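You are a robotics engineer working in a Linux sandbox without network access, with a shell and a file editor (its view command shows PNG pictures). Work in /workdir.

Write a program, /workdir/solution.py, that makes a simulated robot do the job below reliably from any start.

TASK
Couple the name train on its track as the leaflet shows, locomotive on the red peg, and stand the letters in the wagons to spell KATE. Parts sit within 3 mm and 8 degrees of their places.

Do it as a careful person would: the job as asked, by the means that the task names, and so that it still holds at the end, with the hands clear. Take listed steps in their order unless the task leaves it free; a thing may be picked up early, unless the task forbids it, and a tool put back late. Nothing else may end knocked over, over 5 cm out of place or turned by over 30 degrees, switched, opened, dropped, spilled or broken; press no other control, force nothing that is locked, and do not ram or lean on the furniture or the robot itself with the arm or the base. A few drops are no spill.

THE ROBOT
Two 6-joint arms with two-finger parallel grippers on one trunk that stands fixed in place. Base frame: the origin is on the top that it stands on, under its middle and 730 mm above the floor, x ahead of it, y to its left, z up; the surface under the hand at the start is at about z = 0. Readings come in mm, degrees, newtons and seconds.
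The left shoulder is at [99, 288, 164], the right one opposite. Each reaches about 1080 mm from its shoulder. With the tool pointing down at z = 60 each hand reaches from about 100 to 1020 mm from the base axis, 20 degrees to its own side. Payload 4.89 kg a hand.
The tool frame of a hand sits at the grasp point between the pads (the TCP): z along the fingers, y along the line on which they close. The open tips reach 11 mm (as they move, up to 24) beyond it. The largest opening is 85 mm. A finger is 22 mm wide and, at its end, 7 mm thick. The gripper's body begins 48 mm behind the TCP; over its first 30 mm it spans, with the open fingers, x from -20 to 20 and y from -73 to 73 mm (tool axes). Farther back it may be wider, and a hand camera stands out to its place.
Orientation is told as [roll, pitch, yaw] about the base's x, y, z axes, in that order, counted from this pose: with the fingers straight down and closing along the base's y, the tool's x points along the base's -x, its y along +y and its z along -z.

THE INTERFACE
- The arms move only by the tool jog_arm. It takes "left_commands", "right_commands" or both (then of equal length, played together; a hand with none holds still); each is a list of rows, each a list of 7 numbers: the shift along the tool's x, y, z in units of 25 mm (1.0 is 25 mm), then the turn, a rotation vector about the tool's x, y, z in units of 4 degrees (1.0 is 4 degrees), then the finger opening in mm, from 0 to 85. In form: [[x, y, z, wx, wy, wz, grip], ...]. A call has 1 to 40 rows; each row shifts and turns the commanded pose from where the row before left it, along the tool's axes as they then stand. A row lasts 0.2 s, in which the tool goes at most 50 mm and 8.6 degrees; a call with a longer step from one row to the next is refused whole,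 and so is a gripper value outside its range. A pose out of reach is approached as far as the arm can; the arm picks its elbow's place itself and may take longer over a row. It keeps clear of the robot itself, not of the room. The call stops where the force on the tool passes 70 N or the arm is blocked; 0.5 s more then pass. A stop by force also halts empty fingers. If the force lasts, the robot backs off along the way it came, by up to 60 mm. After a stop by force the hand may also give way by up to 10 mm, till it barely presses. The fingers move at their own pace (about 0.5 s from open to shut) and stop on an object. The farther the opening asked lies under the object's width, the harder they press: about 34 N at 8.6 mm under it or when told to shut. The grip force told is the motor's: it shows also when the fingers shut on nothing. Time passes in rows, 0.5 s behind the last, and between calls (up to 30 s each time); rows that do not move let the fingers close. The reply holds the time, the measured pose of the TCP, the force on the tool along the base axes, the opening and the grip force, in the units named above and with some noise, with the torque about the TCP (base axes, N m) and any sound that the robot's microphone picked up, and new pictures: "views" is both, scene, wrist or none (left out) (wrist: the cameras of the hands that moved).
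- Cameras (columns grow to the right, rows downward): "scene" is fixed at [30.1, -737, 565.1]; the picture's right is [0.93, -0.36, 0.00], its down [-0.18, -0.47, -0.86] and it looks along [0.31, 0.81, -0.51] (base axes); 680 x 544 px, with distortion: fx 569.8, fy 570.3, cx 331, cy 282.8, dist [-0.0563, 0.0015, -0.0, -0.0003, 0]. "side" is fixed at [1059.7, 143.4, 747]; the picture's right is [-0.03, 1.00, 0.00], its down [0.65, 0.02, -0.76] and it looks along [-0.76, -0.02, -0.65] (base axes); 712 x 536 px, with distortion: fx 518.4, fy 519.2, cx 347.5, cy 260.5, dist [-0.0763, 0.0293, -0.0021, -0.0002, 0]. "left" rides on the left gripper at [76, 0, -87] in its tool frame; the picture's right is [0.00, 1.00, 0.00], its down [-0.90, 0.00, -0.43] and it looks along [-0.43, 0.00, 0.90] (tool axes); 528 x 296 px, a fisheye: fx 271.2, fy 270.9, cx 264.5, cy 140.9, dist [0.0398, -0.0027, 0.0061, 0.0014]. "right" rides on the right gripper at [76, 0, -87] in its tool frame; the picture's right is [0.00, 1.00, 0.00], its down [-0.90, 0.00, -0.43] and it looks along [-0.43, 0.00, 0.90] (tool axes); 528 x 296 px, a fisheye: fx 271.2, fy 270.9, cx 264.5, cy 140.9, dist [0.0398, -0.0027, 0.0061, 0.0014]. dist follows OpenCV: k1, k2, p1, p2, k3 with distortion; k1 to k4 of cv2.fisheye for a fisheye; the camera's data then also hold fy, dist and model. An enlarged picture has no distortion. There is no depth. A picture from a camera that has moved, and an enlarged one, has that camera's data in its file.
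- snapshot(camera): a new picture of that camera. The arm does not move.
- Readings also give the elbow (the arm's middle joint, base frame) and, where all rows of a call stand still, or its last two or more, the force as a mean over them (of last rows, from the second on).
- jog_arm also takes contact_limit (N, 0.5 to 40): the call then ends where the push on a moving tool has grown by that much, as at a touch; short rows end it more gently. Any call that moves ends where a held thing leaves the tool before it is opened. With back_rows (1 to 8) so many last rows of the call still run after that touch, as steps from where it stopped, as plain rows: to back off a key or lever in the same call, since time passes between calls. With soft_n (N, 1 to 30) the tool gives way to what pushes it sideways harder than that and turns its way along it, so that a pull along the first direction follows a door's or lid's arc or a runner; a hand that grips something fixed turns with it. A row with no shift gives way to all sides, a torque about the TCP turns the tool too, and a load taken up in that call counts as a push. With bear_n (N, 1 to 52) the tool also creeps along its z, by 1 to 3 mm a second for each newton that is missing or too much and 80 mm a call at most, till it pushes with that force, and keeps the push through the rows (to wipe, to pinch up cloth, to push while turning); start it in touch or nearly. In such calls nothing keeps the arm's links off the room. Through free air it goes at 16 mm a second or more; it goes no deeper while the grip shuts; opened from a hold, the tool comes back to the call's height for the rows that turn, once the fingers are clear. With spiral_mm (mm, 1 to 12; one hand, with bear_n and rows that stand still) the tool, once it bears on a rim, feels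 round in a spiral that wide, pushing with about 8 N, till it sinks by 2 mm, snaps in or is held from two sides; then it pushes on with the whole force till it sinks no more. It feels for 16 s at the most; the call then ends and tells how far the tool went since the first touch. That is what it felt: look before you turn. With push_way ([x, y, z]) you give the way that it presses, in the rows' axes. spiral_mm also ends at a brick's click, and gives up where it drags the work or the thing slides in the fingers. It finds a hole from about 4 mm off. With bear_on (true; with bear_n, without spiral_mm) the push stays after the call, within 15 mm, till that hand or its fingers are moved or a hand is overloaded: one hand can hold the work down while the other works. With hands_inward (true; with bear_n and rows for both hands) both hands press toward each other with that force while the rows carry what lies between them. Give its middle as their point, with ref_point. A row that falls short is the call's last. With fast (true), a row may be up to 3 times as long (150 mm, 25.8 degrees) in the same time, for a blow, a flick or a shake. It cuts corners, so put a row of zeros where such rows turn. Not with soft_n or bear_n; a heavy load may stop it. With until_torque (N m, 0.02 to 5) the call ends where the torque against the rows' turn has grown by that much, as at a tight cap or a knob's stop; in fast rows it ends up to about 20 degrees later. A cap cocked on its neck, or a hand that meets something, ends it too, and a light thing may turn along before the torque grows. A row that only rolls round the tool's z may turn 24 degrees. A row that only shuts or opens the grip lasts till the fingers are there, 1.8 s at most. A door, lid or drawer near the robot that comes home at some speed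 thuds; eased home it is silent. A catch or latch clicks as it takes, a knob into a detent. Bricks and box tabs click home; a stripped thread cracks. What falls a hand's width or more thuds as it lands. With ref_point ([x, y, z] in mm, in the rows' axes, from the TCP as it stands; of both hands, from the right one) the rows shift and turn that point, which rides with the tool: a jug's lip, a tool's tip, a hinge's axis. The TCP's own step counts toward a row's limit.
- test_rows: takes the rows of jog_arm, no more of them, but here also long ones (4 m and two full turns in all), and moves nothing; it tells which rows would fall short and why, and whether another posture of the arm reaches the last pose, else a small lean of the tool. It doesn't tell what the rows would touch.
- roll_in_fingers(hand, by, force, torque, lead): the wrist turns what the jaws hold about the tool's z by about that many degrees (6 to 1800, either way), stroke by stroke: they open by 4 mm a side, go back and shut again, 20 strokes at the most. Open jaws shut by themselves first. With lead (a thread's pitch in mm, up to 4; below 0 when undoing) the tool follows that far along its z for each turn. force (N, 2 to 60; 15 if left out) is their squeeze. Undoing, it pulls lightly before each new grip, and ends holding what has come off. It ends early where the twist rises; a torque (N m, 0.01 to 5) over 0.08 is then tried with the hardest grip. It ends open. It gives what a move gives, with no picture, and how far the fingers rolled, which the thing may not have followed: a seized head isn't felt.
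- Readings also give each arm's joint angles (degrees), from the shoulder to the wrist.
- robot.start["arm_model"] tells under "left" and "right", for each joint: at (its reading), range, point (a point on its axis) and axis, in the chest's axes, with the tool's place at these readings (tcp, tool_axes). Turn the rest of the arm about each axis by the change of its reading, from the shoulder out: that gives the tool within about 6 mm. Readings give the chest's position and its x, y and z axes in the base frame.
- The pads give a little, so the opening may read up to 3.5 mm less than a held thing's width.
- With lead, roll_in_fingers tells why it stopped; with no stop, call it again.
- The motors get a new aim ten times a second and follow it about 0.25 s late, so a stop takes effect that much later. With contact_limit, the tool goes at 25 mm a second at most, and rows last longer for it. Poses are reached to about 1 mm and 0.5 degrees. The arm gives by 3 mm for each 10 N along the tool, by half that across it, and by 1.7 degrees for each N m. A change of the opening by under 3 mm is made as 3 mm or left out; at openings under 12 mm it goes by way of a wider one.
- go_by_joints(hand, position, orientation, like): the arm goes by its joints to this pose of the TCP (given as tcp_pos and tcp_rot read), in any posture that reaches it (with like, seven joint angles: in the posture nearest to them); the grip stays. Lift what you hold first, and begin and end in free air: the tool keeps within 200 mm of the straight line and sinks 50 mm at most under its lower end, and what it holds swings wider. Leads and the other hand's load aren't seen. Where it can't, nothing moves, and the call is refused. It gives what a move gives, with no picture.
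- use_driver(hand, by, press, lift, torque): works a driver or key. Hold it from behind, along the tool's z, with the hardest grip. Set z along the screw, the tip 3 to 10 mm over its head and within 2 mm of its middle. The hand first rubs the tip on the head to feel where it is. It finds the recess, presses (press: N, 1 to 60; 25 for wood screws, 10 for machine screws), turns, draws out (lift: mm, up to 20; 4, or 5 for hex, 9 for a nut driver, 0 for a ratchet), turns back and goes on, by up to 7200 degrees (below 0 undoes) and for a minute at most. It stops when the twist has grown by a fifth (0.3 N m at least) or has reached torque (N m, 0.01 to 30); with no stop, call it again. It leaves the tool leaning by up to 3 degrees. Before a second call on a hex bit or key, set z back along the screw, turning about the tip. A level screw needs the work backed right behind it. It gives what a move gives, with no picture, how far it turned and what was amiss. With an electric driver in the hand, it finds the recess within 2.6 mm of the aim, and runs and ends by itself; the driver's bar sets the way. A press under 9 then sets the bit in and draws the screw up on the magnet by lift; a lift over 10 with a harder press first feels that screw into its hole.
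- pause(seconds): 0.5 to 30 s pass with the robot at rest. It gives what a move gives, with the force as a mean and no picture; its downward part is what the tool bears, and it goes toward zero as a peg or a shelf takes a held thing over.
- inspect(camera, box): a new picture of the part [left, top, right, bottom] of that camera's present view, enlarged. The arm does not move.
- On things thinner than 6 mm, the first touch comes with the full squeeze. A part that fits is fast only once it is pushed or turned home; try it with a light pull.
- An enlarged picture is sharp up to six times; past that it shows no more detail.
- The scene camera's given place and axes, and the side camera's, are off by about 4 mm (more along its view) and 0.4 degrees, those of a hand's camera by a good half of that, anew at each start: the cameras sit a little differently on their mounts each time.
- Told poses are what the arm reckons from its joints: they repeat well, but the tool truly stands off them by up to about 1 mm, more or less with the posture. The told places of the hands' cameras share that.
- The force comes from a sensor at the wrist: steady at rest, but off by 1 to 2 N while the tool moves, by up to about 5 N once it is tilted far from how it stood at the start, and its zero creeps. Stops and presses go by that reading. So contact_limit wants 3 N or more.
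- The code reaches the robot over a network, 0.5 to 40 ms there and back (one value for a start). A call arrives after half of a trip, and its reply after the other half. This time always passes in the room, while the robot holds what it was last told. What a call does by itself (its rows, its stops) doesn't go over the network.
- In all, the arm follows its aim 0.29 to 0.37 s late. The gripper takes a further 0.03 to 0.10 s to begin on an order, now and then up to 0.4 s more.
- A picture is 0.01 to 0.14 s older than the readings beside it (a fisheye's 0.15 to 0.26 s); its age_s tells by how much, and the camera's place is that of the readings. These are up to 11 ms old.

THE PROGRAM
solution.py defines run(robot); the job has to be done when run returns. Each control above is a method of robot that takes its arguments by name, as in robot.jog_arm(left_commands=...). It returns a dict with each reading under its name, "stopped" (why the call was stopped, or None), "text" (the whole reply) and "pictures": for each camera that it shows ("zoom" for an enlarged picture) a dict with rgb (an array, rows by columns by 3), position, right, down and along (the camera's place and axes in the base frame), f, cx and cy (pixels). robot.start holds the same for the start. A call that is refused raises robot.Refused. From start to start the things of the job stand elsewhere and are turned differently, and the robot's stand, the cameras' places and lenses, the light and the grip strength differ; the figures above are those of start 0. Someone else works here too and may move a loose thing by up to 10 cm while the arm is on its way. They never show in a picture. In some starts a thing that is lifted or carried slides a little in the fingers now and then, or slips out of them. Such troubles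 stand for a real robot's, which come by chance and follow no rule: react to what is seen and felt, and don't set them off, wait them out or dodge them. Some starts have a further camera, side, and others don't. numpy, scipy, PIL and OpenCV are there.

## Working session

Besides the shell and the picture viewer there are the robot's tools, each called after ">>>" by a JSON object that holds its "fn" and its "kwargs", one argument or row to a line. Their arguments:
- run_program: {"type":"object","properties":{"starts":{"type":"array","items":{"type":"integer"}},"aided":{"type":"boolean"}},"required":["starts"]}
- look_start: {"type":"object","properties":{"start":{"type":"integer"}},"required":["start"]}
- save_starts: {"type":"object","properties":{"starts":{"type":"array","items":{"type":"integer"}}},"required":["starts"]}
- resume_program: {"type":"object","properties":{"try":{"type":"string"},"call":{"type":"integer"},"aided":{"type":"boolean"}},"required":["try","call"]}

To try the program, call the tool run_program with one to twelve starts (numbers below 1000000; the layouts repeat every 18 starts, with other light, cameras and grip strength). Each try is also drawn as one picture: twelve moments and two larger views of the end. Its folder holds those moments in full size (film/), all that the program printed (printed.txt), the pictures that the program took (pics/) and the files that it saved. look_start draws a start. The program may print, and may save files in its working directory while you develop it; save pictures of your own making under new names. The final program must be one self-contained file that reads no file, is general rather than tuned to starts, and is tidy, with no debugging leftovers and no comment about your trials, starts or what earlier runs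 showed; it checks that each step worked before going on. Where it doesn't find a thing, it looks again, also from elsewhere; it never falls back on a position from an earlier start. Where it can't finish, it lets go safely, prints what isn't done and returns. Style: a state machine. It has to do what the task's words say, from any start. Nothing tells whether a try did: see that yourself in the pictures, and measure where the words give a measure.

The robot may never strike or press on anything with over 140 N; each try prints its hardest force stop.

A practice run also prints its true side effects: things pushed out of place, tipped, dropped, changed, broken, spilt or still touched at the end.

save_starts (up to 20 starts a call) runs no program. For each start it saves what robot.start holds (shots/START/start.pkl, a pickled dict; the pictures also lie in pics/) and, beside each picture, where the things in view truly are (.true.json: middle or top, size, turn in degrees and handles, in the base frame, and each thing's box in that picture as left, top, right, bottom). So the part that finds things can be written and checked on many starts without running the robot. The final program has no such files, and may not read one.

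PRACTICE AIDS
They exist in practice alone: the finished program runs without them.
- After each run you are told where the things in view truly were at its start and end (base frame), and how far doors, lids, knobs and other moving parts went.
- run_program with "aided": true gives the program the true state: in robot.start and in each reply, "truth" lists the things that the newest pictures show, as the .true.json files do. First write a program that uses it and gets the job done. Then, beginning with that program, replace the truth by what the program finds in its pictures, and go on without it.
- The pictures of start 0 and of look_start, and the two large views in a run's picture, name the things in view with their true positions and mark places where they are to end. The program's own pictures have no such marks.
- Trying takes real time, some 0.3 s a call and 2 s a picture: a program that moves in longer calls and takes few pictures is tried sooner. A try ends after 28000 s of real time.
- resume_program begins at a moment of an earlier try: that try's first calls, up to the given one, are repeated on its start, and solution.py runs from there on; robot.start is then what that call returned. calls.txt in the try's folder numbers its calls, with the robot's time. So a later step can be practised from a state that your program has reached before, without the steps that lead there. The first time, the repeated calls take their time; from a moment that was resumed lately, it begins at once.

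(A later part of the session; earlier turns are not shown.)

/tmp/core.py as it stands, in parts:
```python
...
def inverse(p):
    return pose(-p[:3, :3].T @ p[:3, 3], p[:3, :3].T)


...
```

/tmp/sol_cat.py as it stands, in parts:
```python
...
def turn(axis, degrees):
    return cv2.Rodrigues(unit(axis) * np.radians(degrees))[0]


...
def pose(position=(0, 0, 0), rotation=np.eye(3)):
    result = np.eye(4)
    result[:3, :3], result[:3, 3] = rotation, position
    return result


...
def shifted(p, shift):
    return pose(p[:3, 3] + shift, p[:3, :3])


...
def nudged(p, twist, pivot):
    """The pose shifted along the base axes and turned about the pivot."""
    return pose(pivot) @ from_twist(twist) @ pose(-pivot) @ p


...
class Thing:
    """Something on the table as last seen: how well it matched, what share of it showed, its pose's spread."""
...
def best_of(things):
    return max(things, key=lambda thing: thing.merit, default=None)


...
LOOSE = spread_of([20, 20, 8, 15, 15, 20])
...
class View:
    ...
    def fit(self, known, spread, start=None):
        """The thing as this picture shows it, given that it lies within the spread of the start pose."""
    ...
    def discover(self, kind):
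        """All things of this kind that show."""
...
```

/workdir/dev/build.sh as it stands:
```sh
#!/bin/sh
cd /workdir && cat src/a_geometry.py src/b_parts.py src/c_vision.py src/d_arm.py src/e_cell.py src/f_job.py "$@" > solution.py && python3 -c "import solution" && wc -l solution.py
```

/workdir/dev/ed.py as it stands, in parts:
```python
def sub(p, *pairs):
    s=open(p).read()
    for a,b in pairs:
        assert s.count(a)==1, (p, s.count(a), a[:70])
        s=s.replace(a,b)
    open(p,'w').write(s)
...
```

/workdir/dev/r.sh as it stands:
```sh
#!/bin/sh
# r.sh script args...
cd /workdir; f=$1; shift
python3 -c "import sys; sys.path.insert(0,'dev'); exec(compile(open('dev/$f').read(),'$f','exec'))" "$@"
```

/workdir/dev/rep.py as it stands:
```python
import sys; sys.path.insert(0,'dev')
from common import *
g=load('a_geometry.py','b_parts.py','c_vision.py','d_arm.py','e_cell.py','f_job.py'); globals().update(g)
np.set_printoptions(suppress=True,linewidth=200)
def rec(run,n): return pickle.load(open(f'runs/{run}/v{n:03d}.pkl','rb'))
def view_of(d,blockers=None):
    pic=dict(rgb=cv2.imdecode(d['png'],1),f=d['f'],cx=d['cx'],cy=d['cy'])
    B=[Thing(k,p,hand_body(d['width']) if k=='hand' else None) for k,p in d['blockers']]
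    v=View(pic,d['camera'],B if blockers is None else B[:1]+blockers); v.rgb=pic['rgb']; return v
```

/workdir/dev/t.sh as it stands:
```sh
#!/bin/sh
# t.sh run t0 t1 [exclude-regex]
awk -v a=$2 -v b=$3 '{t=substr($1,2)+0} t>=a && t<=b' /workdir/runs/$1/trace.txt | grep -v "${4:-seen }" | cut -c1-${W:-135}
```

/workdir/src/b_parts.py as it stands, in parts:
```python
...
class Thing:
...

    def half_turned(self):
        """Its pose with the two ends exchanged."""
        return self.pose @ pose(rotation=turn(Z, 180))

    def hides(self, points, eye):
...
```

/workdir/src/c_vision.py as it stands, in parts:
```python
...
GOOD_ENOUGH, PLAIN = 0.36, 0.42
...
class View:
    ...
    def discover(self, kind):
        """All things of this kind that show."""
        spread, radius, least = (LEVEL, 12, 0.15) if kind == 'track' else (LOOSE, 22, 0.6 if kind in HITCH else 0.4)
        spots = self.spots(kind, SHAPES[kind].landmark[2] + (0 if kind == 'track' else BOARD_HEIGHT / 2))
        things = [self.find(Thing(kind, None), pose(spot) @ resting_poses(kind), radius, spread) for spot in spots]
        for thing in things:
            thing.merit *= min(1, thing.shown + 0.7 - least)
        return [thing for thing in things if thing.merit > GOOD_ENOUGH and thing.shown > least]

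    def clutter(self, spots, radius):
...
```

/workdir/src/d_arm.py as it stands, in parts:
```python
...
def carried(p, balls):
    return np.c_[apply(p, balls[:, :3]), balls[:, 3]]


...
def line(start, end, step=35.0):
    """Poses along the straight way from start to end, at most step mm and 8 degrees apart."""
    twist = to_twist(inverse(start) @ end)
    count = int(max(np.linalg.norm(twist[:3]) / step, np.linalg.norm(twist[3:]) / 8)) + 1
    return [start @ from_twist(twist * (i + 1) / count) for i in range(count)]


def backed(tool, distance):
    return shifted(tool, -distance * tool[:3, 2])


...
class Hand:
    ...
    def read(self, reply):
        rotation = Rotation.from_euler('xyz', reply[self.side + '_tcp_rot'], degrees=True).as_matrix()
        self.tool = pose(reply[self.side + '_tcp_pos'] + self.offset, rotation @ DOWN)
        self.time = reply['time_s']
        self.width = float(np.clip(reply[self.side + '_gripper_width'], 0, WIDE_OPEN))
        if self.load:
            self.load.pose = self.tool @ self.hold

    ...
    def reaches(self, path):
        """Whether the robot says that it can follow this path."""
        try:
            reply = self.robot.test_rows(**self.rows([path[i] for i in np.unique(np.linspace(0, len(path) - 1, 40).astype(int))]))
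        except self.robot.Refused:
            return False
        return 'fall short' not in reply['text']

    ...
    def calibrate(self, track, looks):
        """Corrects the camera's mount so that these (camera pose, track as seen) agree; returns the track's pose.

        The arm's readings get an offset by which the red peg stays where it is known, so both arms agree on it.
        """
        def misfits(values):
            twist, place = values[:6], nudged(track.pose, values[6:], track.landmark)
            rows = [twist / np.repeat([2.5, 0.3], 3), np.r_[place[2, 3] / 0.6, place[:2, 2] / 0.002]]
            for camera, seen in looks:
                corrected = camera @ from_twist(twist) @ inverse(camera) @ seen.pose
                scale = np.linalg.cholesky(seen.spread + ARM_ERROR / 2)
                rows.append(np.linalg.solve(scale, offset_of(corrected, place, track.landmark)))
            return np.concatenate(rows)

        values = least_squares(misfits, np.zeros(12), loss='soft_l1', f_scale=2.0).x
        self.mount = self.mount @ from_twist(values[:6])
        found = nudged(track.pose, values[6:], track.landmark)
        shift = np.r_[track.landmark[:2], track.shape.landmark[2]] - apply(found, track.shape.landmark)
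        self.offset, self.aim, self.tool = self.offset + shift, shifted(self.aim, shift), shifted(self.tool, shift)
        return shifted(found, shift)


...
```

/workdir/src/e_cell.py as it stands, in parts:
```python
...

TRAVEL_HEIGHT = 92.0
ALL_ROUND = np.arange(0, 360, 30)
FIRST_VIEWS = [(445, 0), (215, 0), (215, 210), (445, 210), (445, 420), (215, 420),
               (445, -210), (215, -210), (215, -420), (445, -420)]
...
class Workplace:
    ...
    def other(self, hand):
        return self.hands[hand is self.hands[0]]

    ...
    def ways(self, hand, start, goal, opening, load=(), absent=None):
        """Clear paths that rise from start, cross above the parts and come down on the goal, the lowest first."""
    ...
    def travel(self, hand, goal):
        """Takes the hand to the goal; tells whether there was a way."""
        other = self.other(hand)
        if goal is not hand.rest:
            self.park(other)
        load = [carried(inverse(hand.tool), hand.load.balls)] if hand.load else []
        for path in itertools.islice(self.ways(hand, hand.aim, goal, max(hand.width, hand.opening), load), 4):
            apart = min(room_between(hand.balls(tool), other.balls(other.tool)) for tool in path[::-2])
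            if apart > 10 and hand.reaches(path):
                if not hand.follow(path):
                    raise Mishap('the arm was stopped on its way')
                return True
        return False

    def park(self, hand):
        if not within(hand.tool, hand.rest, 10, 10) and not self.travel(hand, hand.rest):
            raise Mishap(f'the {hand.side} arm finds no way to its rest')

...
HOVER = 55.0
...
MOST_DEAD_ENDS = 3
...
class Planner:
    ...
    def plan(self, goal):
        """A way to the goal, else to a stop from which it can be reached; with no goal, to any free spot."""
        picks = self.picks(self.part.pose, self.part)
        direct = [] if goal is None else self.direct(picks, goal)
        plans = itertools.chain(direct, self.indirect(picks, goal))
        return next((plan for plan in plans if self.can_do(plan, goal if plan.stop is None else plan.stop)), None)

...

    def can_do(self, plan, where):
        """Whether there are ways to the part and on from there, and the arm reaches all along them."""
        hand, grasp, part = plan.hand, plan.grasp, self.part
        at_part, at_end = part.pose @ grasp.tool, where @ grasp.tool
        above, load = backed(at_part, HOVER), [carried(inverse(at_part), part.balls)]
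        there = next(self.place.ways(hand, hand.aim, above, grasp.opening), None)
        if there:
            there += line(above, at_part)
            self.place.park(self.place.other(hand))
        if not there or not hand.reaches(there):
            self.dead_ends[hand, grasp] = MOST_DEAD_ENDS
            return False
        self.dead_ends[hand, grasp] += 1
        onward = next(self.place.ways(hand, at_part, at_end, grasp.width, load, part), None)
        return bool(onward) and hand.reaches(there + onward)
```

```bash
cd /workdir && sed -n 1124,1144p runs/012_start46/trace.txt | cut -c1-200; sed -n 70,102p runs/012_start46/trace.txt | grep -v seen | cut -c1-160; grep -h "mount " runs/01[012]*/trace.txt | cut -c1-90 | awk 'NR%2==1' | head -20
```

```text
[1137] EXAMINE step 6 call 641 A [ 257.2 -466.4   28.8] yaw 90.5 tilt 1.2 up [ 0.02 -0.01  1.  ]
[1144]   travel right [ 369. -375.  139.] tilt 52 True
[1145]   grip 85 -> 85.0 F [-0.6, 0.0, 1.2]
[1145]   view 148
[1145]     find T s0.70 sh1.00 d [-1.47  2.46  1.17  0.33  0.68 -0.03]
[1145]     find L s0.53 sh0.97 d [ 0.64 -4.39  0.56 -2.7  -0.2   3.72]
[1145]     find A s0.64 sh1.00 d [-2.47  3.77  1.23  0.54  0.73  0.18]
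[1145]     seen A [ 254.1 -468.2   30.7] yaw 90.6 tilt 0.1 s0.64 sh1.00
[1145]     seen T [ 328.6 -468.6   29.5] yaw -89.7 tilt 0.6 s0.72 sh1.00
[1145]     seen L [ 253.6 -368.1   31.6] yaw -85.8 tilt 3.2 s0.54 sh0.96
[1145] MAKE_PLAN step 6 call 645 A [ 254.1 -468.2   30.7] yaw -89.4 tilt 0.1 up [-0.  0.  1.]
[1145]   unreachable right [ 254. -475.   52.] right hand would fall short: row 18 (row 18: the arm would meet the robot's body; short by 21.0 mm and 0.0 deg
[1145]   unreachable right [ 254. -475.   52.] right hand would fall short: row 18 (row 18: the arm would meet the robot's body; short by 21.0 mm and 0.0 deg
[1145]   unreachable right [ 312. -113.   78.] right hand would fall short: row 23, 25, 26, 27, 28, 29, 30, 31, 32, 33, 34 (row 23: the arm would meet the ro
[1145]   unreachable right [ 312. -113.   78.] right hand would fall short: row 23, 25, 26, 27, 28, 29, 30, 31, 32, 33, 34 (row 23: the arm would meet the ro
[1145]   unreachable right [ 313. -117.   75.] right hand would fall short: row 27, 28, 29, 30, 31, 32, 33, 34, 35, 36, 37, 38, 39, 40 (row 27: the arm would
[1145]   unreachable right [ 313. -119.   71.] right hand would fall short: row 28, 29, 30, 31, 32, 33, 34, 35, 36, 37, 38, 39, 40 (row 28: the arm would mee
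[1145]   unreachable right [ 313. -117.   75.] right hand would fall short: row 27, 28, 29, 30, 31, 32, 33, 34, 35, 36, 37, 38, 39, 40 (row 27: the arm would
[1145]   unreachable right [ 313. -119.   71.] right hand would fall short: row 29, 30, 31, 32, 33, 34, 35, 36, 37, 38, 39, 40 (row 29: the arm would meet th
[1145] PICK step 6 call 661 right w24 o46 cost 5.0 z [ 0.   -0.71 -0.71] x [ 0.   -0.71  0.71] stop None
[1155]   travel right [ 315. -468.   85.] tilt 45 True
[88] CALIBRATE step None call 41 
[97]   travel right [387.  14. 108.] tilt 40 True
[97]   view 12
[97]     find track s0.85 sh0.35 d [-0.22 -4.32 -3.34  0.44 -0.1   0.04]
[101]   travel right [295.  54. 147.] tilt 8 True
[101]   view 13
[101]     find track s0.91 sh0.39 d [ 2.48 -5.44 -0.89  0.11 -0.1   0.02]
[105]   travel right [291.  49. 147.] tilt 8 True
[105]   view 14
[105]     find track s0.89 sh0.37 d [ 1.19 -1.55 -1.01  0.28 -0.25 -0.17]
[109]   travel right [296.  40. 147.] tilt 8 True
[109]   view 15
[109]     find track s0.52 sh0.38 d [-21.68  -1.02  -1.44   0.32  -0.09  -0.07]
[109]   mount right 4 [ 2.84 -5.94 -5.3   0.41  0.08 -0.27] [ 9.3 -6.7 -1. ] track [312.1 -92.1  16.9] yaw -84.3 tilt 0.1
[114]   travel right [ 125. -150.  650.] tilt 0 True
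[119]   travel left [306.  50. 147.] tilt 7 True
[119]   view 16
[119]     find track s0.89 sh0.36 d [-0.46 -8.14 -2.63  0.04 -0.32 -0.28]
[123]   travel left [301.  55. 147.] tilt 7 True
[123]   view 17
[123]     find track s0.83 sh0.42 d [ 0.88 -7.29 -4.48 -0.92 -0.01 -0.49]
[128]   travel left [291.  44. 147.] tilt 7 True
[128]   view 18
[128]     find track s0.85 sh0.34 d [-3.81 -3.04 -3.43  0.41 -0.23 -0.4 ]
[133]   travel left [301.  40. 147.] tilt 7 True
[133]   view 19
[133]     find track s0.86 sh0.34 d [-4.93 -7.63 -3.44  0.13 -0.15 -0.44]
[133]   mount left 4 [-1.48 -0.13 -4.39  0.11  0.14  0.13] [ 5.  -1.8  0.3] track [310.7 -92.3  17.3] yaw -84.8 tilt 0.0
[95]   mount right 4 [ 1.98 -0.92 -2.29  0.   -0.07 -0.05] [-1.4 -1.6 -0. ] track [356.4  
[94]   mount right 4 [-1.44  2.76 -1.09 -0.02 -0.13  0.12] [ 0.3  2.1 -0.7] track [359.3  
[96]   mount right 4 [ 0.54  1.34  0.78 -0.06  0.03 -0.01] [-2.9 -0.3  0. ] track [337.3 -
[97]   mount right 4 [-0.82  2.38 -2.02 -0.02  0.02  0.02] [-0.8 -3.1 -0.3] track [354.8  
[92]   mount right 4 [-0.01 -0.44 -4.16 -0.06  0.24  0.09] [ 0.8 -0.2 -0.4] track [315.3 -
[99]   mount right 4 [-0.98 -0.06  0.38 -0.16 -0.26 -0.02] [-1.6 -3.3  0.3] track [393.4  
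[98]   mount right 4 [-2.48 -0.61  3.65 -0.02  0.01 -0.03] [ 0.3 -0.5 -0.2] track [348.8  
[95]   mount right 4 [-3.22  2.38 -0.35 -0.17 -0.12 -0.02] [ 3.9 -3.6  0.1] track [398.8 -
[95]   mount right 4 [-0.88 -0.18 -1.69 -0.04 -0.   -0.11] [ 0.7  1.1 -0.1] track [346.6 -
[91]   mount right 4 [ 0.4  -0.03 -4.1   0.01 -0.03 -0.15] [0.6 0.3 0.3] track [ 337.6 -13
[96]   mount right 4 [ 0.53  1.61 -0.7  -0.12  0.22  0.08] [-0.6 -1.6  0.5] track [398.3  
[96]   mount right 4 [-0.04  0.47 -0.62 -0.12 -0.07 -0.02] [-2.1  0.  -0. ] track [301.5  
[112]   mount right 4 [-2.1   1.39  0.24 -0.14 -0.19  0.06] [ 5.1 -4.   1. ] track [398.4 
[108]   mount right 4 [-0.38  0.34 -1.78  0.06 -0.11 -0.03] [ 0.7  0.2 -0.2] track [347.1 
[118]   mount right 3 [ 0.53  1.83 -0.86 -0.12  0.2   0.11] [-0.7 -1.8  0.2] track [398.  
[109]   mount right 4 [ 2.84 -5.94 -5.3   0.41  0.08 -0.27] [ 9.3 -6.7 -1. ] track [312.1 
[669]   mount right 3 [-0.68  2.67  3.02 -0.14 -0.09  0.06] [ 5.5 -1.9  1.8] track [311.9 
[113]   mount right 4 [-0.5   0.43 -0.42 -0.11  0.01  0.04] [-2.  -0.2  0.1] track [301.6 
[107]   mount right 4 [ 0.7   1.5  -1.96 -0.1   0.09 -0.01] [-2.1  2.4 -0.4] track [347.4 
```

```bash
cd /workdir && python3 - <<'E'
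import sys; sys.path.insert(0,'dev')
from ed import *
s=open('src/e_cell.py').read()
a=s.index("    def can_do(self")
s=s[:a]+'''    def can_do(self, plan, where):
        """Whether there are ways to the part and on from there, and the arm reaches all along them."""
        def first_in_reach(paths):
            for path in itertools.islice(paths, MOST_WAYS):
                self.place.park(self.place.other(hand))
                if hand.reaches(path):
                    return path
            return None

        hand, grasp, part = plan.hand, plan.grasp, self.part
        at_part, at_end = part.pose @ grasp.tool, where @ grasp.tool
        above, load = backed(at_part, HOVER), [carried(inverse(at_part), part.balls)]
        there = first_in_reach(way + line(above, at_part) for way in self.place.ways(hand, hand.aim, above, grasp.opening))
        self.dead_ends[hand, grasp] += 1 if there else MOST_DEAD_ENDS
        return there and first_in_reach(there + way for way in self.place.ways(hand, at_part, at_end, grasp.width, load, part))
'''
s=s.replace("max(hand.width, hand.opening), load), 4):","max(hand.width, hand.opening), load), MOST_WAYS):")
s=s.replace("TRAVEL_HEIGHT = 92.0\n","TRAVEL_HEIGHT = 92.0\nMOST_WAYS = 4\n")
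open('src/e_cell.py','w').write(s)
sub('src/d_arm.py',("""        self.offset, self.aim, self.tool = self.offset + shift, shifted(self.aim, shift), shifted(self.tool, shift)
""","""        self.offset, self.linkage.foot = self.offset + shift, self.linkage.foot + shift
        self.aim, self.tool = shifted(self.aim, shift), shifted(self.tool, shift)
"""))
E
(dev/r.sh v_survey.py K,A,T,E,track 0 3 4 5 > /tmp/p1.txt 2>&1 &) ; dev/r.sh v_survey.py K,A,T,E,track 7 9 12 13 14 > /tmp/p2.txt 2>&1; cat /tmp/p1.txt /tmp/p2.txt | cut -c1-260
```

```text
0 16s t71 t89 T74 K69 E63 A64 A75
   BAD !7T0.32/1.0 MISSED []
3 12s T90 t75 K67 t81 A62
   BAD !7T0.39/0.7 ~7E0.52/0.8(180,179) ~8E0.85/1.0(179,1) ~10T0.66/1.0(1,178) MISSED [('purple letter', [378.0, -308.0, 30.0])]
4 8s K64 T68 E62 E62 t67 A71 T71
   BAD MISSED []
5 9s t86 t84 t61 K69 T69 E67 E67 A82 T76
   BAD MISSED []
7 14s t84 t75 t72 K68 T66 E66 E72 A74 T76
   BAD !2K0.31/0.6 MISSED []
9 11s t82 t58 K79 T90 E63 K65 K45 A67 T72
   BAD !10T0.28/0.9 MISSED []
12 15s t86 t84 t61 K69 E58 K59 E83 K59 A57 T65
   BAD !1K0.38/0.7 !7T0.39/0.8 ~7T0.92/1.0(-0,8) MISSED []
13 16s t80 t89 K69 T73 E71 K79 E67 A75 T67
   BAD !1K0.27/0.5 !7T0.26/1.0 MISSED []
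14 16s t91 T65 K76 E62 A63 A79
   BAD MISSED []
```

```bash
cd /workdir && cat > dev/h_flip.py <<'E'
exec(open('dev/rep.py').read())
import glob,os
rows=[]
for run in sorted(glob.glob('runs/01*')):
    run=os.path.basename(run)
    for f in sorted(glob.glob(f'runs/{run}/v*.pkl')):
        d=pickle.load(open(f,'rb'))
        if d['state'] not in('examine',) or not d['part'] or d['part'][0] not in sys.argv[1]: continue
        v=view_of(d); kind,p=d['part']
        th=[t for t in v.discover(kind) if np.linalg.norm(t.middle-Thing(kind,p).middle)<25]
        if not th: print(run,f[-7:-4],kind,'none'); continue
        t=best_of(th)
        alts=[v.fit(Thing(kind,None),LOOSE/4,nudged(t.pose,np.r_[0,0,0,180*a],t.middle)) for a in t.pose[:3,:3].T]
        m=[a.merit for i,a in enumerate(alts) if not (i==2 and kind in 'AT')]
        print(run[2:],f[-7:-4],kind,f'tilt {t.tilt:.0f} {t.merit:.2f} sh{t.shown:.2f}',np.round(m,2),'!!' if max(m)>t.merit*0.85 else '')
E
(dev/r.sh h_flip.py T > /tmp/p1.txt 2>&1 &) ; dev/r.sh h_flip.py KE > /tmp/p2.txt 2>&1; cat /tmp/p1.txt; grep -c . /tmp/p2.txt; grep '!!\|none' /tmp/p2.txt
```

```text
0_start16 072 T tilt 0 0.75 sh1.00 [0.49 0.49] 
0_start17 081 T tilt 0 0.66 sh1.00 [0.35 0.35] 
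0_start23 080 T tilt 0 0.68 sh1.00 [0.41 0.41] 
0_start24 077 T tilt 0 0.76 sh1.00 [0.49 0.48] 
0_start27 080 T tilt 0 0.74 sh1.00 [0.48 0.48] 
0_start32 083 T tilt 0 0.70 sh1.00 [0.47 0.47] 
1_start36 093 T tilt 0 0.76 sh1.00 [0.5  0.49] 
1_start37 114 T tilt 0 0.70 sh1.00 [0.41 0.41] 
1_start40 087 T tilt 0 0.74 sh1.00 [0.49 0.49] 
2_start37 082 T tilt 0 0.70 sh1.00 [0.41 0.41] 
2_start37 085 T tilt 0 0.71 sh1.00 [0.42 0.42] 
2_start37 096 T tilt 107 0.58 sh1.00 [0.54 0.54] !!
2_start37 097 T tilt 120 0.56 sh1.00 [0.35 0.35] 
2_start37 098 T tilt 103 0.63 sh1.00 [0.51 0.52] 
2_start37 099 T tilt 113 0.71 sh1.00 [0.54 0.54] 
2_start37 100 T tilt 111 0.65 sh0.72 [0.53 0.53] 
2_start37 101 T tilt 111 0.76 sh0.90 [0.5 0.5] 
2_start37 102 T tilt 66 0.46 sh0.88 [0.56 0.57] !!
2_start37 103 T tilt 114 0.50 sh0.63 [0.43 0.45] !!
2_start37 104 T tilt 38 0.49 sh1.00 [0.44 0.45] !!
2_start37 105 T tilt 66 0.50 sh0.84 [0.58 0.59] !!
2_start44 085 T tilt 0 0.72 sh1.00 [0.48 0.48] 
012_start44 130 T none
012_start44 131 T none
2_start51 116 T tilt 0 0.72 sh1.00 [0.45 0.44] 
2_start54 115 T tilt 0 0.73 sh1.00 [0.47 0.48] 
45
```

```bash
cd /workdir && python3 - <<'E'
import sys; sys.path.insert(0,'dev')
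from ed import *
sub('src/b_parts.py',('''    def half_turned(self):
        """Its pose with the two ends exchanged."""
        return self.pose @ pose(rotation=turn(Z, 180))
''','''    def half_turned(self, axis=Z):
        """Its pose after half a turn about this axis of its own."""
        return self.pose @ nudged(pose(), np.r_[0, 0, 0, 180 * axis], self.shape.middle * Z)
'''))
sub('src/c_vision.py',('''        for thing in things:
            thing.merit *= min(1, thing.shown + 0.7 - least)
        return [thing for thing in things if thing.merit > GOOD_ENOUGH and thing.shown > least]
''','''        found = []
        for thing in (thing for thing in things if thing.merit > 0.7 * GOOD_ENOUGH):
            fits = [thing] + [self.fit(thing, spread / 4, thing.half_turned(axis)) for axis in (X, Y, Z) if kind != 'track']
            for fit in fits:
                fit.merit *= min(1, fit.shown + 0.7 - least) * (fit.shown > least)
            found.append(best_of(fits))
        return [thing for thing in found if thing.merit > GOOD_ENOUGH]
'''))
E
(dev/r.sh v_survey.py wagon,locomotive 0 3 4 5 > /tmp/p1.txt 2>&1 &) ; dev/r.sh v_survey.py wagon,locomotive 7 9 12 13 14 > /tmp/p2.txt 2>&1; cat /tmp/p1.txt /tmp/p2.txt | cut -c1-300; grep -n "def _traced" -A16 dev/trace.py | head -5
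```

```text
0 29s w68 w68 w70 w69 w67 w67 w73
   BAD !7w0.28/1.0 MISSED [('toy locomotive', [562.0, 325.0, 33.0])]
3 23s w66 w65 w64 w70 w64 w55 w67 w57 l74 l63
   BAD !4w0.27/0.9 !4w0.26/1.0 !9w0.25/0.9 MISSED []
4 19s w54 w65 w67 w67 w61 w62 l61 l61
   BAD ~6w0.43/0.9(74,89) MISSED []
5 15s w66 w68 w57 l76 w63 w69 w69
   BAD !5w0.26/1.0 MISSED []
7 24s l60 w57 w71 w68 w68 w70 w64 l57 w63
   BAD !4w0.26/1.0 MISSED []
9 17s w65 w69 w64 l60 w67 w67 w65 w66
   BAD MISSED []
12 18s w64 w68 w68 w68 l49 w66 w58 l59
   BAD ~4w0.34/0.8(-1,8) MISSED []
13 22s l57 w64 l49 w68 w55 w65 w64
   BAD MISSED []
14 19s w68 w66 w68 w62 l63
   BAD !6w0.25/1.0 !10w0.25/1.0 MISSED [('toy wagon', [312.0, 332.0, 27.0])]
41:def _traced(name):
42-    f = getattr(View, name)
43-    def g(self, known, *a, **k):
44-        _depth[0] += 1
45-        try: r = f(self, known, *a, **k)
```

```bash
cd /workdir && grep -n "def load" -A8 dev/common.py; mv src src_new && cp -r /tmp/src_before_013 src && dev/r.sh v_survey.py wagon,locomotive 0 14 | cut -c1-300; rm -r src && mv src_new src; dev/build.sh dev/trace.py && python3 -c "import ast;ast.parse(open('solution.py').read())" && rm -f trace.txt
```

```text
4:def load(*names):
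5-    g = {}
6-    import types
7-    m = types.ModuleType('sol'); sys.modules['sol'] = m
8-    src = ''.join(open(f'src/{n}').read() for n in names)
9-    open('/tmp/sol_cat.py', 'w').write(src)
10-    exec(compile(src, '/tmp/sol_cat.py', 'exec'), m.__dict__)
11-    return {k: v for k, v in m.__dict__.items() if not k.startswith('__')}
12-def truth(s):
0 22s w68 w68 w70 w69 w67 w67 w73
   BAD !7w0.28/1.0 MISSED [('toy locomotive', [562.0, 325.0, 33.0])]
14 20s w68 w66 w68 w62 l63
   BAD !6w0.25/1.0 MISSED [('toy wagon', [312.0, 332.0, 27.0])]
1873 solution.py
```

>>> {"fn": "run_program", "kwargs": {
  "starts": [37,39,46,51,58,66]
}}

```text
start 37: the program ran to its end; ended at 904 s after 487 calls; force stops 0; side effects: none; picture: runs/013_start37/film.png
truly, at the start (base frame, mm): train track middle [395.0, -65.0, 17.0], turned -92.0 degrees; toy locomotive middle [436.0, 221.0, 41.0], turned -149.0 degrees; toy wagon middle [273.0, 258.0, 27.0], turned 41.0 degrees; toy wagon middle [466.0, 365.0, 27.0], turned 97.0 degrees; toy wagon middle [248.0, 63.0, 15.0], turned -49.0 degrees; toy wagon middle [251.0, 364.0, 27.0], turned 148.0 degrees; purple letter middle [450.0, -365.0, 30.0], turned -90.0 degrees; red letter middle [375.0, -365.0, 30.0], turned -90.0 degrees; green letter middle [375.0, -465.0, 30.0], turned -90.0 degrees; yellow letter middle [300.0, -465.0, 30.0], turned -90.0 degrees; name train leaflet middle [623.0, -98.0, 133.0], turned -90.0 degrees; pink letter middle [450.0, -465.0, 30.0], turned -90.0 degrees; letter board middle [370.0, -415.0, 6.0], turned -90.0 degrees; teal letter middle [300.0, -365.0, 30.0], turned -90.0 degrees; green lead plug middle [369.0, -602.0, 7.0], turned -90.0 degrees; wagon board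 middle [372.0, 271.0, 6.0], turned -95.0 degrees
truly, at the end (base frame, mm): train track middle [395.0, -65.0, 17.0], turned -92.0 degrees; toy locomotive middle [399.0, 60.0, 40.0], turned -92.0 degrees; toy wagon middle [396.0, -73.0, 26.0], turned -92.0 degrees; toy wagon middle [394.0, -135.0, 26.0], turned -92.0 degrees; toy wagon middle [397.0, -12.0, 26.0], turned -91.0 degrees; toy wagon middle [392.0, -197.0, 26.0], turned -92.0 degrees; purple letter middle [392.0, -198.0, 58.0], turned -92.0 degrees; red letter middle [398.0, -13.0, 58.0], turned -92.0 degrees; green letter middle [393.0, -136.0, 58.0], turned -92.0 degrees; yellow letter middle [396.0, -74.0, 58.0], turned -92.0 degrees
[187] practice let go of locomotive at [399.1, 59.7, 97.2]
[192] recover step 0: the arm was stopped on its way
[513] practice let go of A at [384.5, -367.1, 146.1]
[516] recover step 6: the arm was stopped on its way
[601] practice let go of T at [393.8, -429.0, 146.6]
[604] recover step 7: the arm was stopped on its way
[640] practice let go of T at [394.4, -135.9, 146.3]
[646] recover step 7: the arm was stopped on its way
[706] set_down step 7: the arm was stopped on its way
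[754] set_down step 7: the arm was stopped on its way
end t=904 calls=483 views=120 real=3047 cpu=190 tries=[1, 2, 1, 1, 1, 1, 1, 2, 5, 1] placed=9 rss=206

start 39: the program ran to its end; ended at 1380 s after 721 calls; force stops 0; side effects: none; picture: runs/013_start39/film.png
truly, at the start (base frame, mm): train track middle [346.0, -15.0, 17.0], turned 82.0 degrees; toy locomotive middle [333.0, 526.0, 17.0], turned 169.0 degrees; toy wagon middle [258.0, 358.0, 27.0], turned -99.0 degrees; toy wagon middle [152.0, 87.0, 15.0], turned -26.0 degrees; toy wagon middle [171.0, 280.0, 20.0], turned -1.0 degrees; toy wagon middle [152.0, 171.0, 15.0], turned 90.0 degrees; purple letter middle [378.0, -308.0, 30.0], turned -84.0 degrees; red letter middle [304.0, -315.0, 30.0], turned -84.0 degrees; green letter middle [314.0, -415.0, 30.0], turned -84.0 degrees; yellow letter middle [239.0, -422.0, 30.0], turned -84.0 degrees; name train leaflet middle [567.0, -82.0, 133.0], turned -91.0 degrees; pink letter middle [388.0, -408.0, 30.0], turned -84.0 degrees; wagon board middle [327.0, 316.0, 6.0], turned -93.0 degrees; letter board middle [304.0, -366.0, 6.0], turned -84.0 degrees; teal letter middle [229.0, -323.0, 30.0], turned -84.0 degrees
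truly, at the end (base frame, mm): train track middle [346.0, -15.0, 17.0], turned 82.0 degrees; toy locomotive middle [329.0, -139.0, 40.0], turned 82.0 degrees; toy wagon middle [364.0, 116.0, 26.0], turned 82.0 degrees; toy wagon middle [339.0, -68.0, 26.0], turned 82.0 degrees; toy wagon middle [356.0, 55.0, 26.0], turned 82.0 degrees; toy wagon middle [348.0, -7.0, 26.0], turned 83.0 degrees; purple letter middle [408.0, -279.0, 16.0], turned -16.0 degrees; red letter middle [339.0, -66.0, 58.0], turned 82.0 degrees; green letter middle [356.0, 56.0, 58.0], turned 82.0 degrees; yellow letter middle [209.0, -1.0, 11.0], turned -12.0 degrees; name train leaflet middle [567.0, -82.0, 133.0], turned -91.0 degrees; wagon board middle [327.0, 316.0, 6.0], turned -93.0 degrees; teal letter middle [229.0, -323.0, 30.0], turned -84.0 degrees; letter board middle [303.0, -366.0, 6.0], turned -84.0 degrees
[183] set_down step 0: 
[276] practice let go of wagon at [339.4, -61.2, 145.9]
[282] recover step 1: the arm was stopped on its way
[519] practice let go of K at [323.7, -276.0, 147.4]
[524] recover step 5: the arm was stopped on its way
[591] recover step 5: the fingers met something on their way to the part
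[631] set_down step 5: the fingers met something on their way to the part
[680] set_down step 5: the fingers met something on their way to the part
[778] practice let go of A at [341.9, -41.0, 183.4]
[786] recover step 6: the arm was stopped on its way
[837] set_down step 6: the arm was stopped on its way
[882] set_down step 6: the arm was stopped on its way
[936] set_down step 6: the arm was stopped on its way
[973] set_down step 6: the arm was stopped on its way
[1010] set_down step 6: the arm was stopped on its way
[1046] set_down step 6: the arm was stopped on its way
[1087] set_down step 6: the arm was stopped on its way
[1123] set_down step 6: the arm was stopped on its way
[1161] set_down step 6: the arm was stopped on its way
[1204] set_down step 6: the arm was stopped on its way
[1240] set_down step 6: the arm was stopped on its way
[1337] practice let go of E at [410.4, -232.9, 147.1]
[1343] recover step 8: the arm was stopped on its way
dev abort
end t=1380 calls=717 views=149 real=4522 cpu=241 tries=[1, 2, 2, 1, 1, 1, 5, 12, 1, 1] placed=7 rss=253

start 46: the program ran to its end; ended at 1173 s after 662 calls; force stops 0; side effects: none; picture: runs/013_start46/film.png
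truly, at the start (base frame, mm): train track middle [306.0, -90.0, 17.0], turned -85.0 degrees; toy locomotive middle [403.0, 44.0, 29.0], turned 75.0 degrees; toy wagon middle [177.0, 359.0, 20.0], turned 53.0 degrees; toy wagon middle [313.0, 343.0, 27.0], turned -92.0 degrees; toy wagon middle [188.0, 65.0, 15.0], turned -51.0 degrees; toy wagon middle [333.0, 184.0, 27.0], turned 30.0 degrees; purple letter middle [400.0, -365.0, 30.0], turned -90.0 degrees; red letter middle [325.0, -365.0, 30.0], turned -90.0 degrees; green letter middle [325.0, -465.0, 30.0], turned -90.0 degrees; yellow letter middle [250.0, -465.0, 30.0], turned -90.0 degrees; name train leaflet middle [566.0, -106.0, 133.0], turned -90.0 degrees; pink letter middle [400.0, -465.0, 30.0], turned -90.0 degrees; letter board middle [320.0, -415.0, 6.0], turned -90.0 degrees; teal letter middle [250.0, -365.0, 30.0], turned -90.0 degrees; green lead plug middle [319.0, -602.0, 7.0], turned -90.0 degrees; wagon board middle [320.0, 235.0, 6.0], turned -90.0 degrees
truly, at the end (base frame, mm): train track middle [308.0, -92.0, 17.0], turned -85.0 degrees; toy locomotive middle [296.0, 33.0, 40.0], turned -85.0 degrees; toy wagon middle [320.0, -222.0, 26.0], turned -84.0 degrees; toy wagon middle [314.0, -161.0, 26.0], turned -84.0 degrees; toy wagon middle [303.0, -38.0, 26.0], turned -85.0 degrees; toy wagon middle [308.0, -100.0, 26.0], turned -85.0 degrees; purple letter middle [320.0, -223.0, 58.0], turned -84.0 degrees; red letter middle [303.0, -39.0, 58.0], turned -85.0 degrees; green letter middle [314.0, -162.0, 58.0], turned -85.0 degrees; yellow letter middle [309.0, -101.0, 58.0], turned -85.0 degrees
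[163] over step 0: the part is no longer where it was
[163] search step 0: the part is no longer where it was
[196] practice let go of locomotive at [335.7, -12.4, 146.6]
[200] recover step 0: the arm was stopped on its way
[241] set_down step 0: the arm was stopped on its way
[462] set_down step 4: 
[549] practice let go of K at [339.3, -118.4, 147.3]
[555] recover step 5: the arm was stopped on its way
[601] set_down step 5: the arm was stopped on its way
[641] set_down step 5: the arm was stopped on its way
[683] set_down step 5: the arm was stopped on its way
[853] practice let go of T at [351.0, -256.0, 147.8]
[856] recover step 7: the arm was stopped on its way
[936] practice let go of T at [294.8, -165.4, 187.3]
[944] recover step 7: the arm was stopped on its way
[1028] set_down step 7: the arm was stopped on its way
end t=1173 calls=658 views=148 real=3811 cpu=232 tries=[1, 5, 1, 1, 1, 2, 5, 1, 4, 1] placed=9 rss=209

start 51: the program ran to its end; ended at 1068 s after 619 calls; force stops 0; side effects: none; picture: runs/013_start51/film.png
truly, at the start (base frame, mm): train track middle [303.0, 11.0, 17.0], turned -89.0 degrees; toy locomotive middle [492.0, 300.0, 29.0], turned 94.0 degrees; toy wagon middle [176.0, 305.0, 20.0], turned 85.0 degrees; toy wagon middle [167.0, 89.0, 15.0], turned -19.0 degrees; toy wagon middle [423.0, 338.0, 27.0], turned -71.0 degrees; toy wagon middle [294.0, 402.0, 27.0], turned 83.0 degrees; purple letter middle [400.0, -265.0, 30.0], turned -90.0 degrees; red letter middle [325.0, -265.0, 30.0], turned -90.0 degrees; green letter middle [325.0, -365.0, 30.0], turned -90.0 degrees; yellow letter middle [250.0, -365.0, 30.0], turned -90.0 degrees; name train leaflet middle [560.0, 10.0, 133.0], turned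 -90.0 degrees; wagon board middle [320.0, 335.0, 6.0], turned -90.0 degrees; pink letter middle [400.0, -365.0, 30.0], turned -90.0 degrees; letter board middle [320.0, -315.0, 6.0], turned -90.0 degrees; teal letter middle [250.0, -265.0, 30.0], turned -90.0 degrees
truly, at the end (base frame, mm): train track middle [303.0, 11.0, 17.0], turned -89.0 degrees; toy locomotive middle [301.0, 135.0, 40.0], turned -89.0 degrees; toy wagon middle [304.0, 2.0, 26.0], turned -90.0 degrees; toy wagon middle [303.0, 64.0, 26.0], turned -89.0 degrees; toy wagon middle [305.0, -60.0, 26.0], turned -90.0 degrees; toy wagon middle [305.0, -122.0, 26.0], turned -89.0 degrees; purple letter middle [305.0, -123.0, 58.0], turned -88.0 degrees; red letter middle [303.0, 63.0, 58.0], turned -89.0 degrees; green letter middle [305.0, -61.0, 58.0], turned 90.0 degrees; yellow letter middle [305.0, 1.0, 58.0], turned 90.0 degrees
[271] recover step 2: the arm was stopped on its way
[422] practice let go of wagon at [403.0, 132.1, 145.8]
[427] recover step 4: the arm was stopped on its way
[572] practice let go of A at [296.7, -223.2, 148.6]
[576] recover step 6: the arm was stopped on its way
[648] set_down step 6: the arm was stopped on its way
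[687] set_down step 6: the arm was stopped on its way
[792] practice let go of T at [305.2, -60.5, 146.5]
[798] recover step 7: the arm was stopped on its way
[860] set_down step 7: the arm was stopped on its way
[948] practice let go of E at [305.9, -123.2, 116.6]
[954] recover step 8: the arm was stopped on its way
end t=1068 calls=615 views=152 real=3601 cpu=202 tries=[1, 1, 1, 2, 1, 2, 1, 4, 3, 2] placed=9 rss=207

start 58: the program ran to its end; ended at 734 s after 394 calls; force stops 0; side effects: none; picture: runs/013_start58/film.png
truly, at the start (base frame, mm): train track middle [337.0, -134.0, 17.0], turned 41.0 degrees; toy locomotive middle [505.0, 281.0, 34.0], turned -37.0 degrees; toy wagon middle [463.0, 138.0, 16.0], turned 88.0 degrees; toy wagon middle [390.0, 361.0, 27.0], turned 104.0 degrees; toy wagon middle [298.0, 352.0, 27.0], turned -84.0 degrees; toy wagon middle [181.0, 355.0, 20.0], turned -67.0 degrees; purple letter middle [450.0, -365.0, 30.0], turned -90.0 degrees; red letter middle [375.0, -365.0, 30.0], turned -90.0 degrees; green letter middle [375.0, -465.0, 30.0], turned -90.0 degrees; yellow letter middle [300.0, -465.0, 30.0], turned -90.0 degrees; pink letter middle [450.0, -465.0, 30.0], turned -90.0 degrees; letter board middle [370.0, -415.0, 6.0], turned -90.0 degrees; teal letter middle [300.0, -365.0, 30.0], turned -90.0 degrees; green lead plug middle [369.0, -602.0, 7.0], turned -90.0 degrees; name train leaflet middle [614.0, -86.0, 133.0], turned -91.0 degrees; green lead plug middle [369.0, -678.0, 7.0], turned -90.0 degrees
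truly, at the end (base frame, mm): train track middle [337.0, -133.0, 17.0], turned 41.0 degrees; toy locomotive middle [242.0, -215.0, 40.0], turned 41.0 degrees; toy wagon middle [297.0, -168.0, 26.0], turned 41.0 degrees; toy wagon middle [391.0, -87.0, 26.0], turned 40.0 degrees; toy wagon middle [344.0, -128.0, 26.0], turned 41.0 degrees; toy wagon middle [438.0, -47.0, 26.0], turned 41.0 degrees; purple letter middle [439.0, -46.0, 58.0], turned 41.0 degrees; red letter middle [298.0, -167.0, 58.0], turned 41.0 degrees; green letter middle [392.0, -86.0, 58.0], turned 40.0 degrees; yellow letter middle [344.0, -127.0, 58.0], turned 41.0 degrees
[174] practice let go of locomotive at [323.7, -150.7, 145.1]
[179] recover step 0: the arm was stopped on its way
[401] set_down step 4: 
[490] practice let go of K at [374.4, -365.4, 146.9]
[492] recover step 5: the arm was stopped on its way
end t=734 calls=392 views=100 real=2488 cpu=163 tries=[1, 2, 1, 1, 1, 2, 2, 1, 1, 1] placed=9 rss=201

start 66: the program ran to its end; ended at 987 s after 543 calls; force stops 0; side effects: none; picture: runs/013_start66/film.png
truly, at the start (base frame, mm): train track middle [301.0, -34.0, 17.0], turned -97.0 degrees; toy locomotive middle [385.0, 269.0, 41.0], turned 151.0 degrees; toy wagon middle [502.0, 377.0, 16.0], turned -147.0 degrees; toy wagon middle [160.0, 64.0, 15.0], turned -41.0 degrees; toy wagon middle [210.0, 186.0, 20.0], turned 4.0 degrees; toy wagon middle [178.0, 282.0, 20.0], turned 29.0 degrees; purple letter middle [400.0, -315.0, 30.0], turned -90.0 degrees; red letter middle [325.0, -315.0, 30.0], turned -90.0 degrees; green letter middle [325.0, -415.0, 30.0], turned -90.0 degrees; yellow letter middle [250.0, -415.0, 30.0], turned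 -90.0 degrees; pink letter middle [400.0, -415.0, 30.0], turned -90.0 degrees; name train leaflet middle [560.0, -40.0, 133.0], turned -90.0 degrees; letter board middle [320.0, -365.0, 6.0], turned -90.0 degrees; teal letter middle [250.0, -315.0, 30.0], turned -90.0 degrees; wagon board middle [333.0, 315.0, 6.0], turned -86.0 degrees; green lead plug middle [319.0, -552.0, 7.0], turned -90.0 degrees
truly, at the end (base frame, mm): train track middle [301.0, -34.0, 17.0], turned -97.0 degrees; toy locomotive middle [317.0, 90.0, 40.0], turned -97.0 degrees; toy wagon middle [286.0, -166.0, 26.0], turned -97.0 degrees; toy wagon middle [308.0, 19.0, 26.0], turned -96.0 degrees; toy wagon middle [301.0, -43.0, 26.0], turned -97.0 degrees; toy wagon middle [293.0, -104.0, 26.0], turned -98.0 degrees; purple letter middle [286.0, -167.0, 58.0], turned -97.0 degrees; red letter middle [308.0, 18.0, 58.0], turned -97.0 degrees; green letter middle [293.0, -105.0, 58.0], turned -98.0 degrees; yellow letter middle [301.0, -44.0, 58.0], turned -97.0 degrees
[186] practice let go of locomotive at [381.3, 222.2, 147.8]
[191] recover step 0: the arm was stopped on its way
[240] set_down step 0: the arm was stopped on its way
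[364] practice let go of wagon at [300.3, -49.6, 145.2]
[370] recover step 2: the arm was stopped on its way
[435] over step 3: the part is no longer where it was
[472] set_down step 3: the part is no longer where it was
[556] practice let go of wagon at [284.2, -172.2, 127.0]
[563] recover step 4: the arm was stopped on its way
[669] practice let go of K at [307.4, 18.3, 147.1]
[674] recover step 5: the arm was stopped on its way
[728] set_down step 5: the arm was stopped on its way
[731] recover step 5: the arm was stopped on its way
end t=987 calls=539 views=134 real=3242 cpu=205 tries=[1, 3, 1, 2, 3, 2, 3, 1, 1, 1] placed=9 rss=208
```

```bash
cd /workdir && W=190 dev/t.sh 013_start39 780 1060 'seen \|feel\|view\|fit \|find \|travel\|grip\|CHOOSE\|STOPPED' | head -50; echo; W=200 dev/t.sh 013_start51 255 275 | head -20; W=200 dev/t.sh 013_start66 715 745 | head -20
```

```text
[786] RECOVER step 6 call 395 the arm was stopped on its way
[789] LOOK_ROUND step 6 call 397 
[793] INSPECT step 6 call 401 
[801]   home? True locomotive [-0.62  0.17 -0.19  0.21  0.22 -0.4 ]
[804]   home? True wagon [ 0.59 -0.53  0.08 -0.1   0.52 -0.62]
[806]   home? True wagon [ 0.1  -0.3   0.13  0.25  0.48  0.26]
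[809]   home? True wagon [ 0.12 -0.1  -0.09  0.15  0.42 -0.53]
[812]   home? True wagon [ 0.07 -0.16  0.23  0.22  0.29 -0.08]
[817]   home? True K [ 0.28  0.06  0.42 -0.24 -0.32 -0.07]
[817] EXAMINE step 6 call 422 A [280.7 -71.6  10.4] yaw 167.2 tilt 92.1 up [-0.04 -1.   -0.04]
[820] MAKE_PLAN step 6 call 425 A [282.6 -72.3   5.3] yaw 166.6 tilt 90.7 up [ 0.03 -1.   -0.01]
[820] PICK step 6 call 427 left w51 o73 cost 8.0 z [0. 1. 0.] x [-1.  0.  0.] stop [197.  22.   4.]
[837] SET_DOWN step 6 call 434 the arm was stopped on its way
[851] EXAMINE step 6 call 441 A [210.2   0.1   5.7] yaw -148.5 tilt 89.8 up [ 0. -1.  0.]
[856] MAKE_PLAN step 6 call 445 A [208.9   0.8   5.8] yaw -148.5 tilt 90.1 up [ 0.02 -1.   -0.  ]
[864] PICK step 6 call 449 right w51 o73 cost 6.0 z [-0.71  0.71  0.  ] x [-0.71 -0.71  0.  ] stop [185. -84.  17.]
[882] SET_DOWN step 6 call 456 the arm was stopped on its way
[906] EXAMINE step 6 call 464 A [210.5 -90.2  17.1] yaw 118.4 tilt 89.8 up [1. 0. 0.]
[910] MAKE_PLAN step 6 call 468 A [210.2 -91.   11.9] yaw -12.7 tilt 107.3 up [ 0.95  0.01 -0.3 ]
[920] PICK step 6 call 472 left w8 o30 cost 8.0 z [-1.  0.  0.] x [ 0. -0.  1.] stop [185.   6.  17.]
[936] SET_DOWN step 6 call 479 the arm was stopped on its way
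[950] EXAMINE step 6 call 486 A [209.7  -0.4  17.9] yaw 111.0 tilt 89.9 up [1. 0. 0.]
[955] MAKE_PLAN step 6 call 490 A [212.4  -0.   12.4] yaw -14.2 tilt 107.1 up [ 0.96 -0.   -0.29]
[955] PICK step 6 call 492 left w8 o30 cost 8.0 z [-1.  0.  0.] x [ 0.  0. -1.] stop [185. -84.  17.]
[973] SET_DOWN step 6 call 499 the arm was stopped on its way
[987] EXAMINE step 6 call 506 A [210.8 -89.9  17.9] yaw -54.9 tilt 90.3 up [ 1. -0. -0.]
[992] MAKE_PLAN step 6 call 510 A [210.7 -89.9  12. ] yaw -13.8 tilt 107.4 up [ 0.95  0.   -0.3 ]
[992] PICK step 6 call 512 left w8 o30 cost 8.0 z [-1.  0.  0.] x [ 0.  0. -1.] stop [185.   6.  17.]
[1010] SET_DOWN step 6 call 519 the arm was stopped on its way
[1024] EXAMINE step 6 call 526 A [210.4   0.4  17.4] yaw -32.3 tilt 90.4 up [ 1.   -0.   -0.01]
[1029] MAKE_PLAN step 6 call 530 A [211.5   0.9  12.9] yaw -15.1 tilt 107.4 up [ 0.95  0.   -0.3 ]
[1029] PICK step 6 call 532 left w8 o19 cost 9.0 z [-1.  0.  0.] x [ 0.  0. -1.] stop [185. -83.  17.]
[1046] SET_DOWN step 6 call 539 the arm was stopped on its way
[1060] EXAMINE step 6 call 546 A [209.9 -90.9  18.1] yaw 17.2 tilt 90.2 up [ 1.  0. -0.]

[258]   travel right [142. 287.  98.] tilt 26 True
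[258]   view 35
[258]     find wagon s0.68 sh1.00 d [-0.04 -1.23 -0.14  0.05  0.15 -0.09]
[258]     fit wagon s0.60 sh1.00 d [-0.65 -1.18  0.68  0.11  0.14 -0.02]
[260]   feel right to [150.8 291.5  80. ] off [ 0.5  0.5 -0.3] F [-0.2, -0.8, -0.4]
[264]   feel right to [163.6 299.5  48.4] off [ 0.1  0.2 -0. ] F [-0.4, -0.3, -0.8]
[266]   grip 0 -> 25.9 F [-0.4, -0.4, -0.6]
[268]   feel right to [163.6 299.5  62.4] off [0.1 0.7 0.1] F [-0.1, -0.7, -1.2]
[268] PUT_IN_PLACE step 2 call 131 
[271]   STOPPED stopped in row 12 (right hand): the held thing left the tool; the commanded pose is now the measured one
[271]   SOUND ['heard: thud']
[271] RECOVER step 2 call 133 the arm was stopped on its way
[274] LOOK_ROUND step 2 call 135 
[718]   travel left [243.  20.  80.] tilt 0 True
[718]   view 94
[718]     find K s0.76 sh1.00 d [-1.32  1.6   2.42 -0.08 -0.01  0.49]
[718]     fit K s0.56 sh1.00 d [-0.64  3.17  2.47  0.23 -0.1   0.37]
[720]   feel left to [242.2  22.8  58.5] off [-1.   0.4  0.1] F [0.7, 0.1, -0.4]
[724]   feel left to [242.1  22.6  23.5] off [ 1.2 -0.3  0.4] F [0.4, 1.0, 0.0]
[726]   grip 0 -> 51.1 F [0.4, 0.6, -0.3]
[728]   feel left to [243.2  22.3  37.9] off [-0.3  0.2  0.1] F [0.6, 0.4, -0.9]
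[728] SET_DOWN step 5 call 390 the arm was stopped on its way
[731]   STOPPED stopped in row 9 (left hand): the held thing left the tool; the commanded pose is now the measured one
[731]   SOUND ['heard: thud']
[731] RECOVER step 5 call 392 the arm was stopped on its way
[734] LOOK_ROUND step 5 call 394 
[737]   travel left [137.  12. 356.] tilt 6 True
[739]   grip 85 -> 85.0 F [0.3, 0.4, -0.8]
[739]   view 95
[744]   travel left [173.  71. 356.] tilt 6 True
[744]   view 96
[744]     fit K s0.13 sh1.00 d [-0.65  0.63 -0.34  0.47  1.89 -1.47]
[744]     fit K s0.02 sh1.00 d [ 1.8  -0.06 -0.34  1.22 -2.72 -2.81]
```

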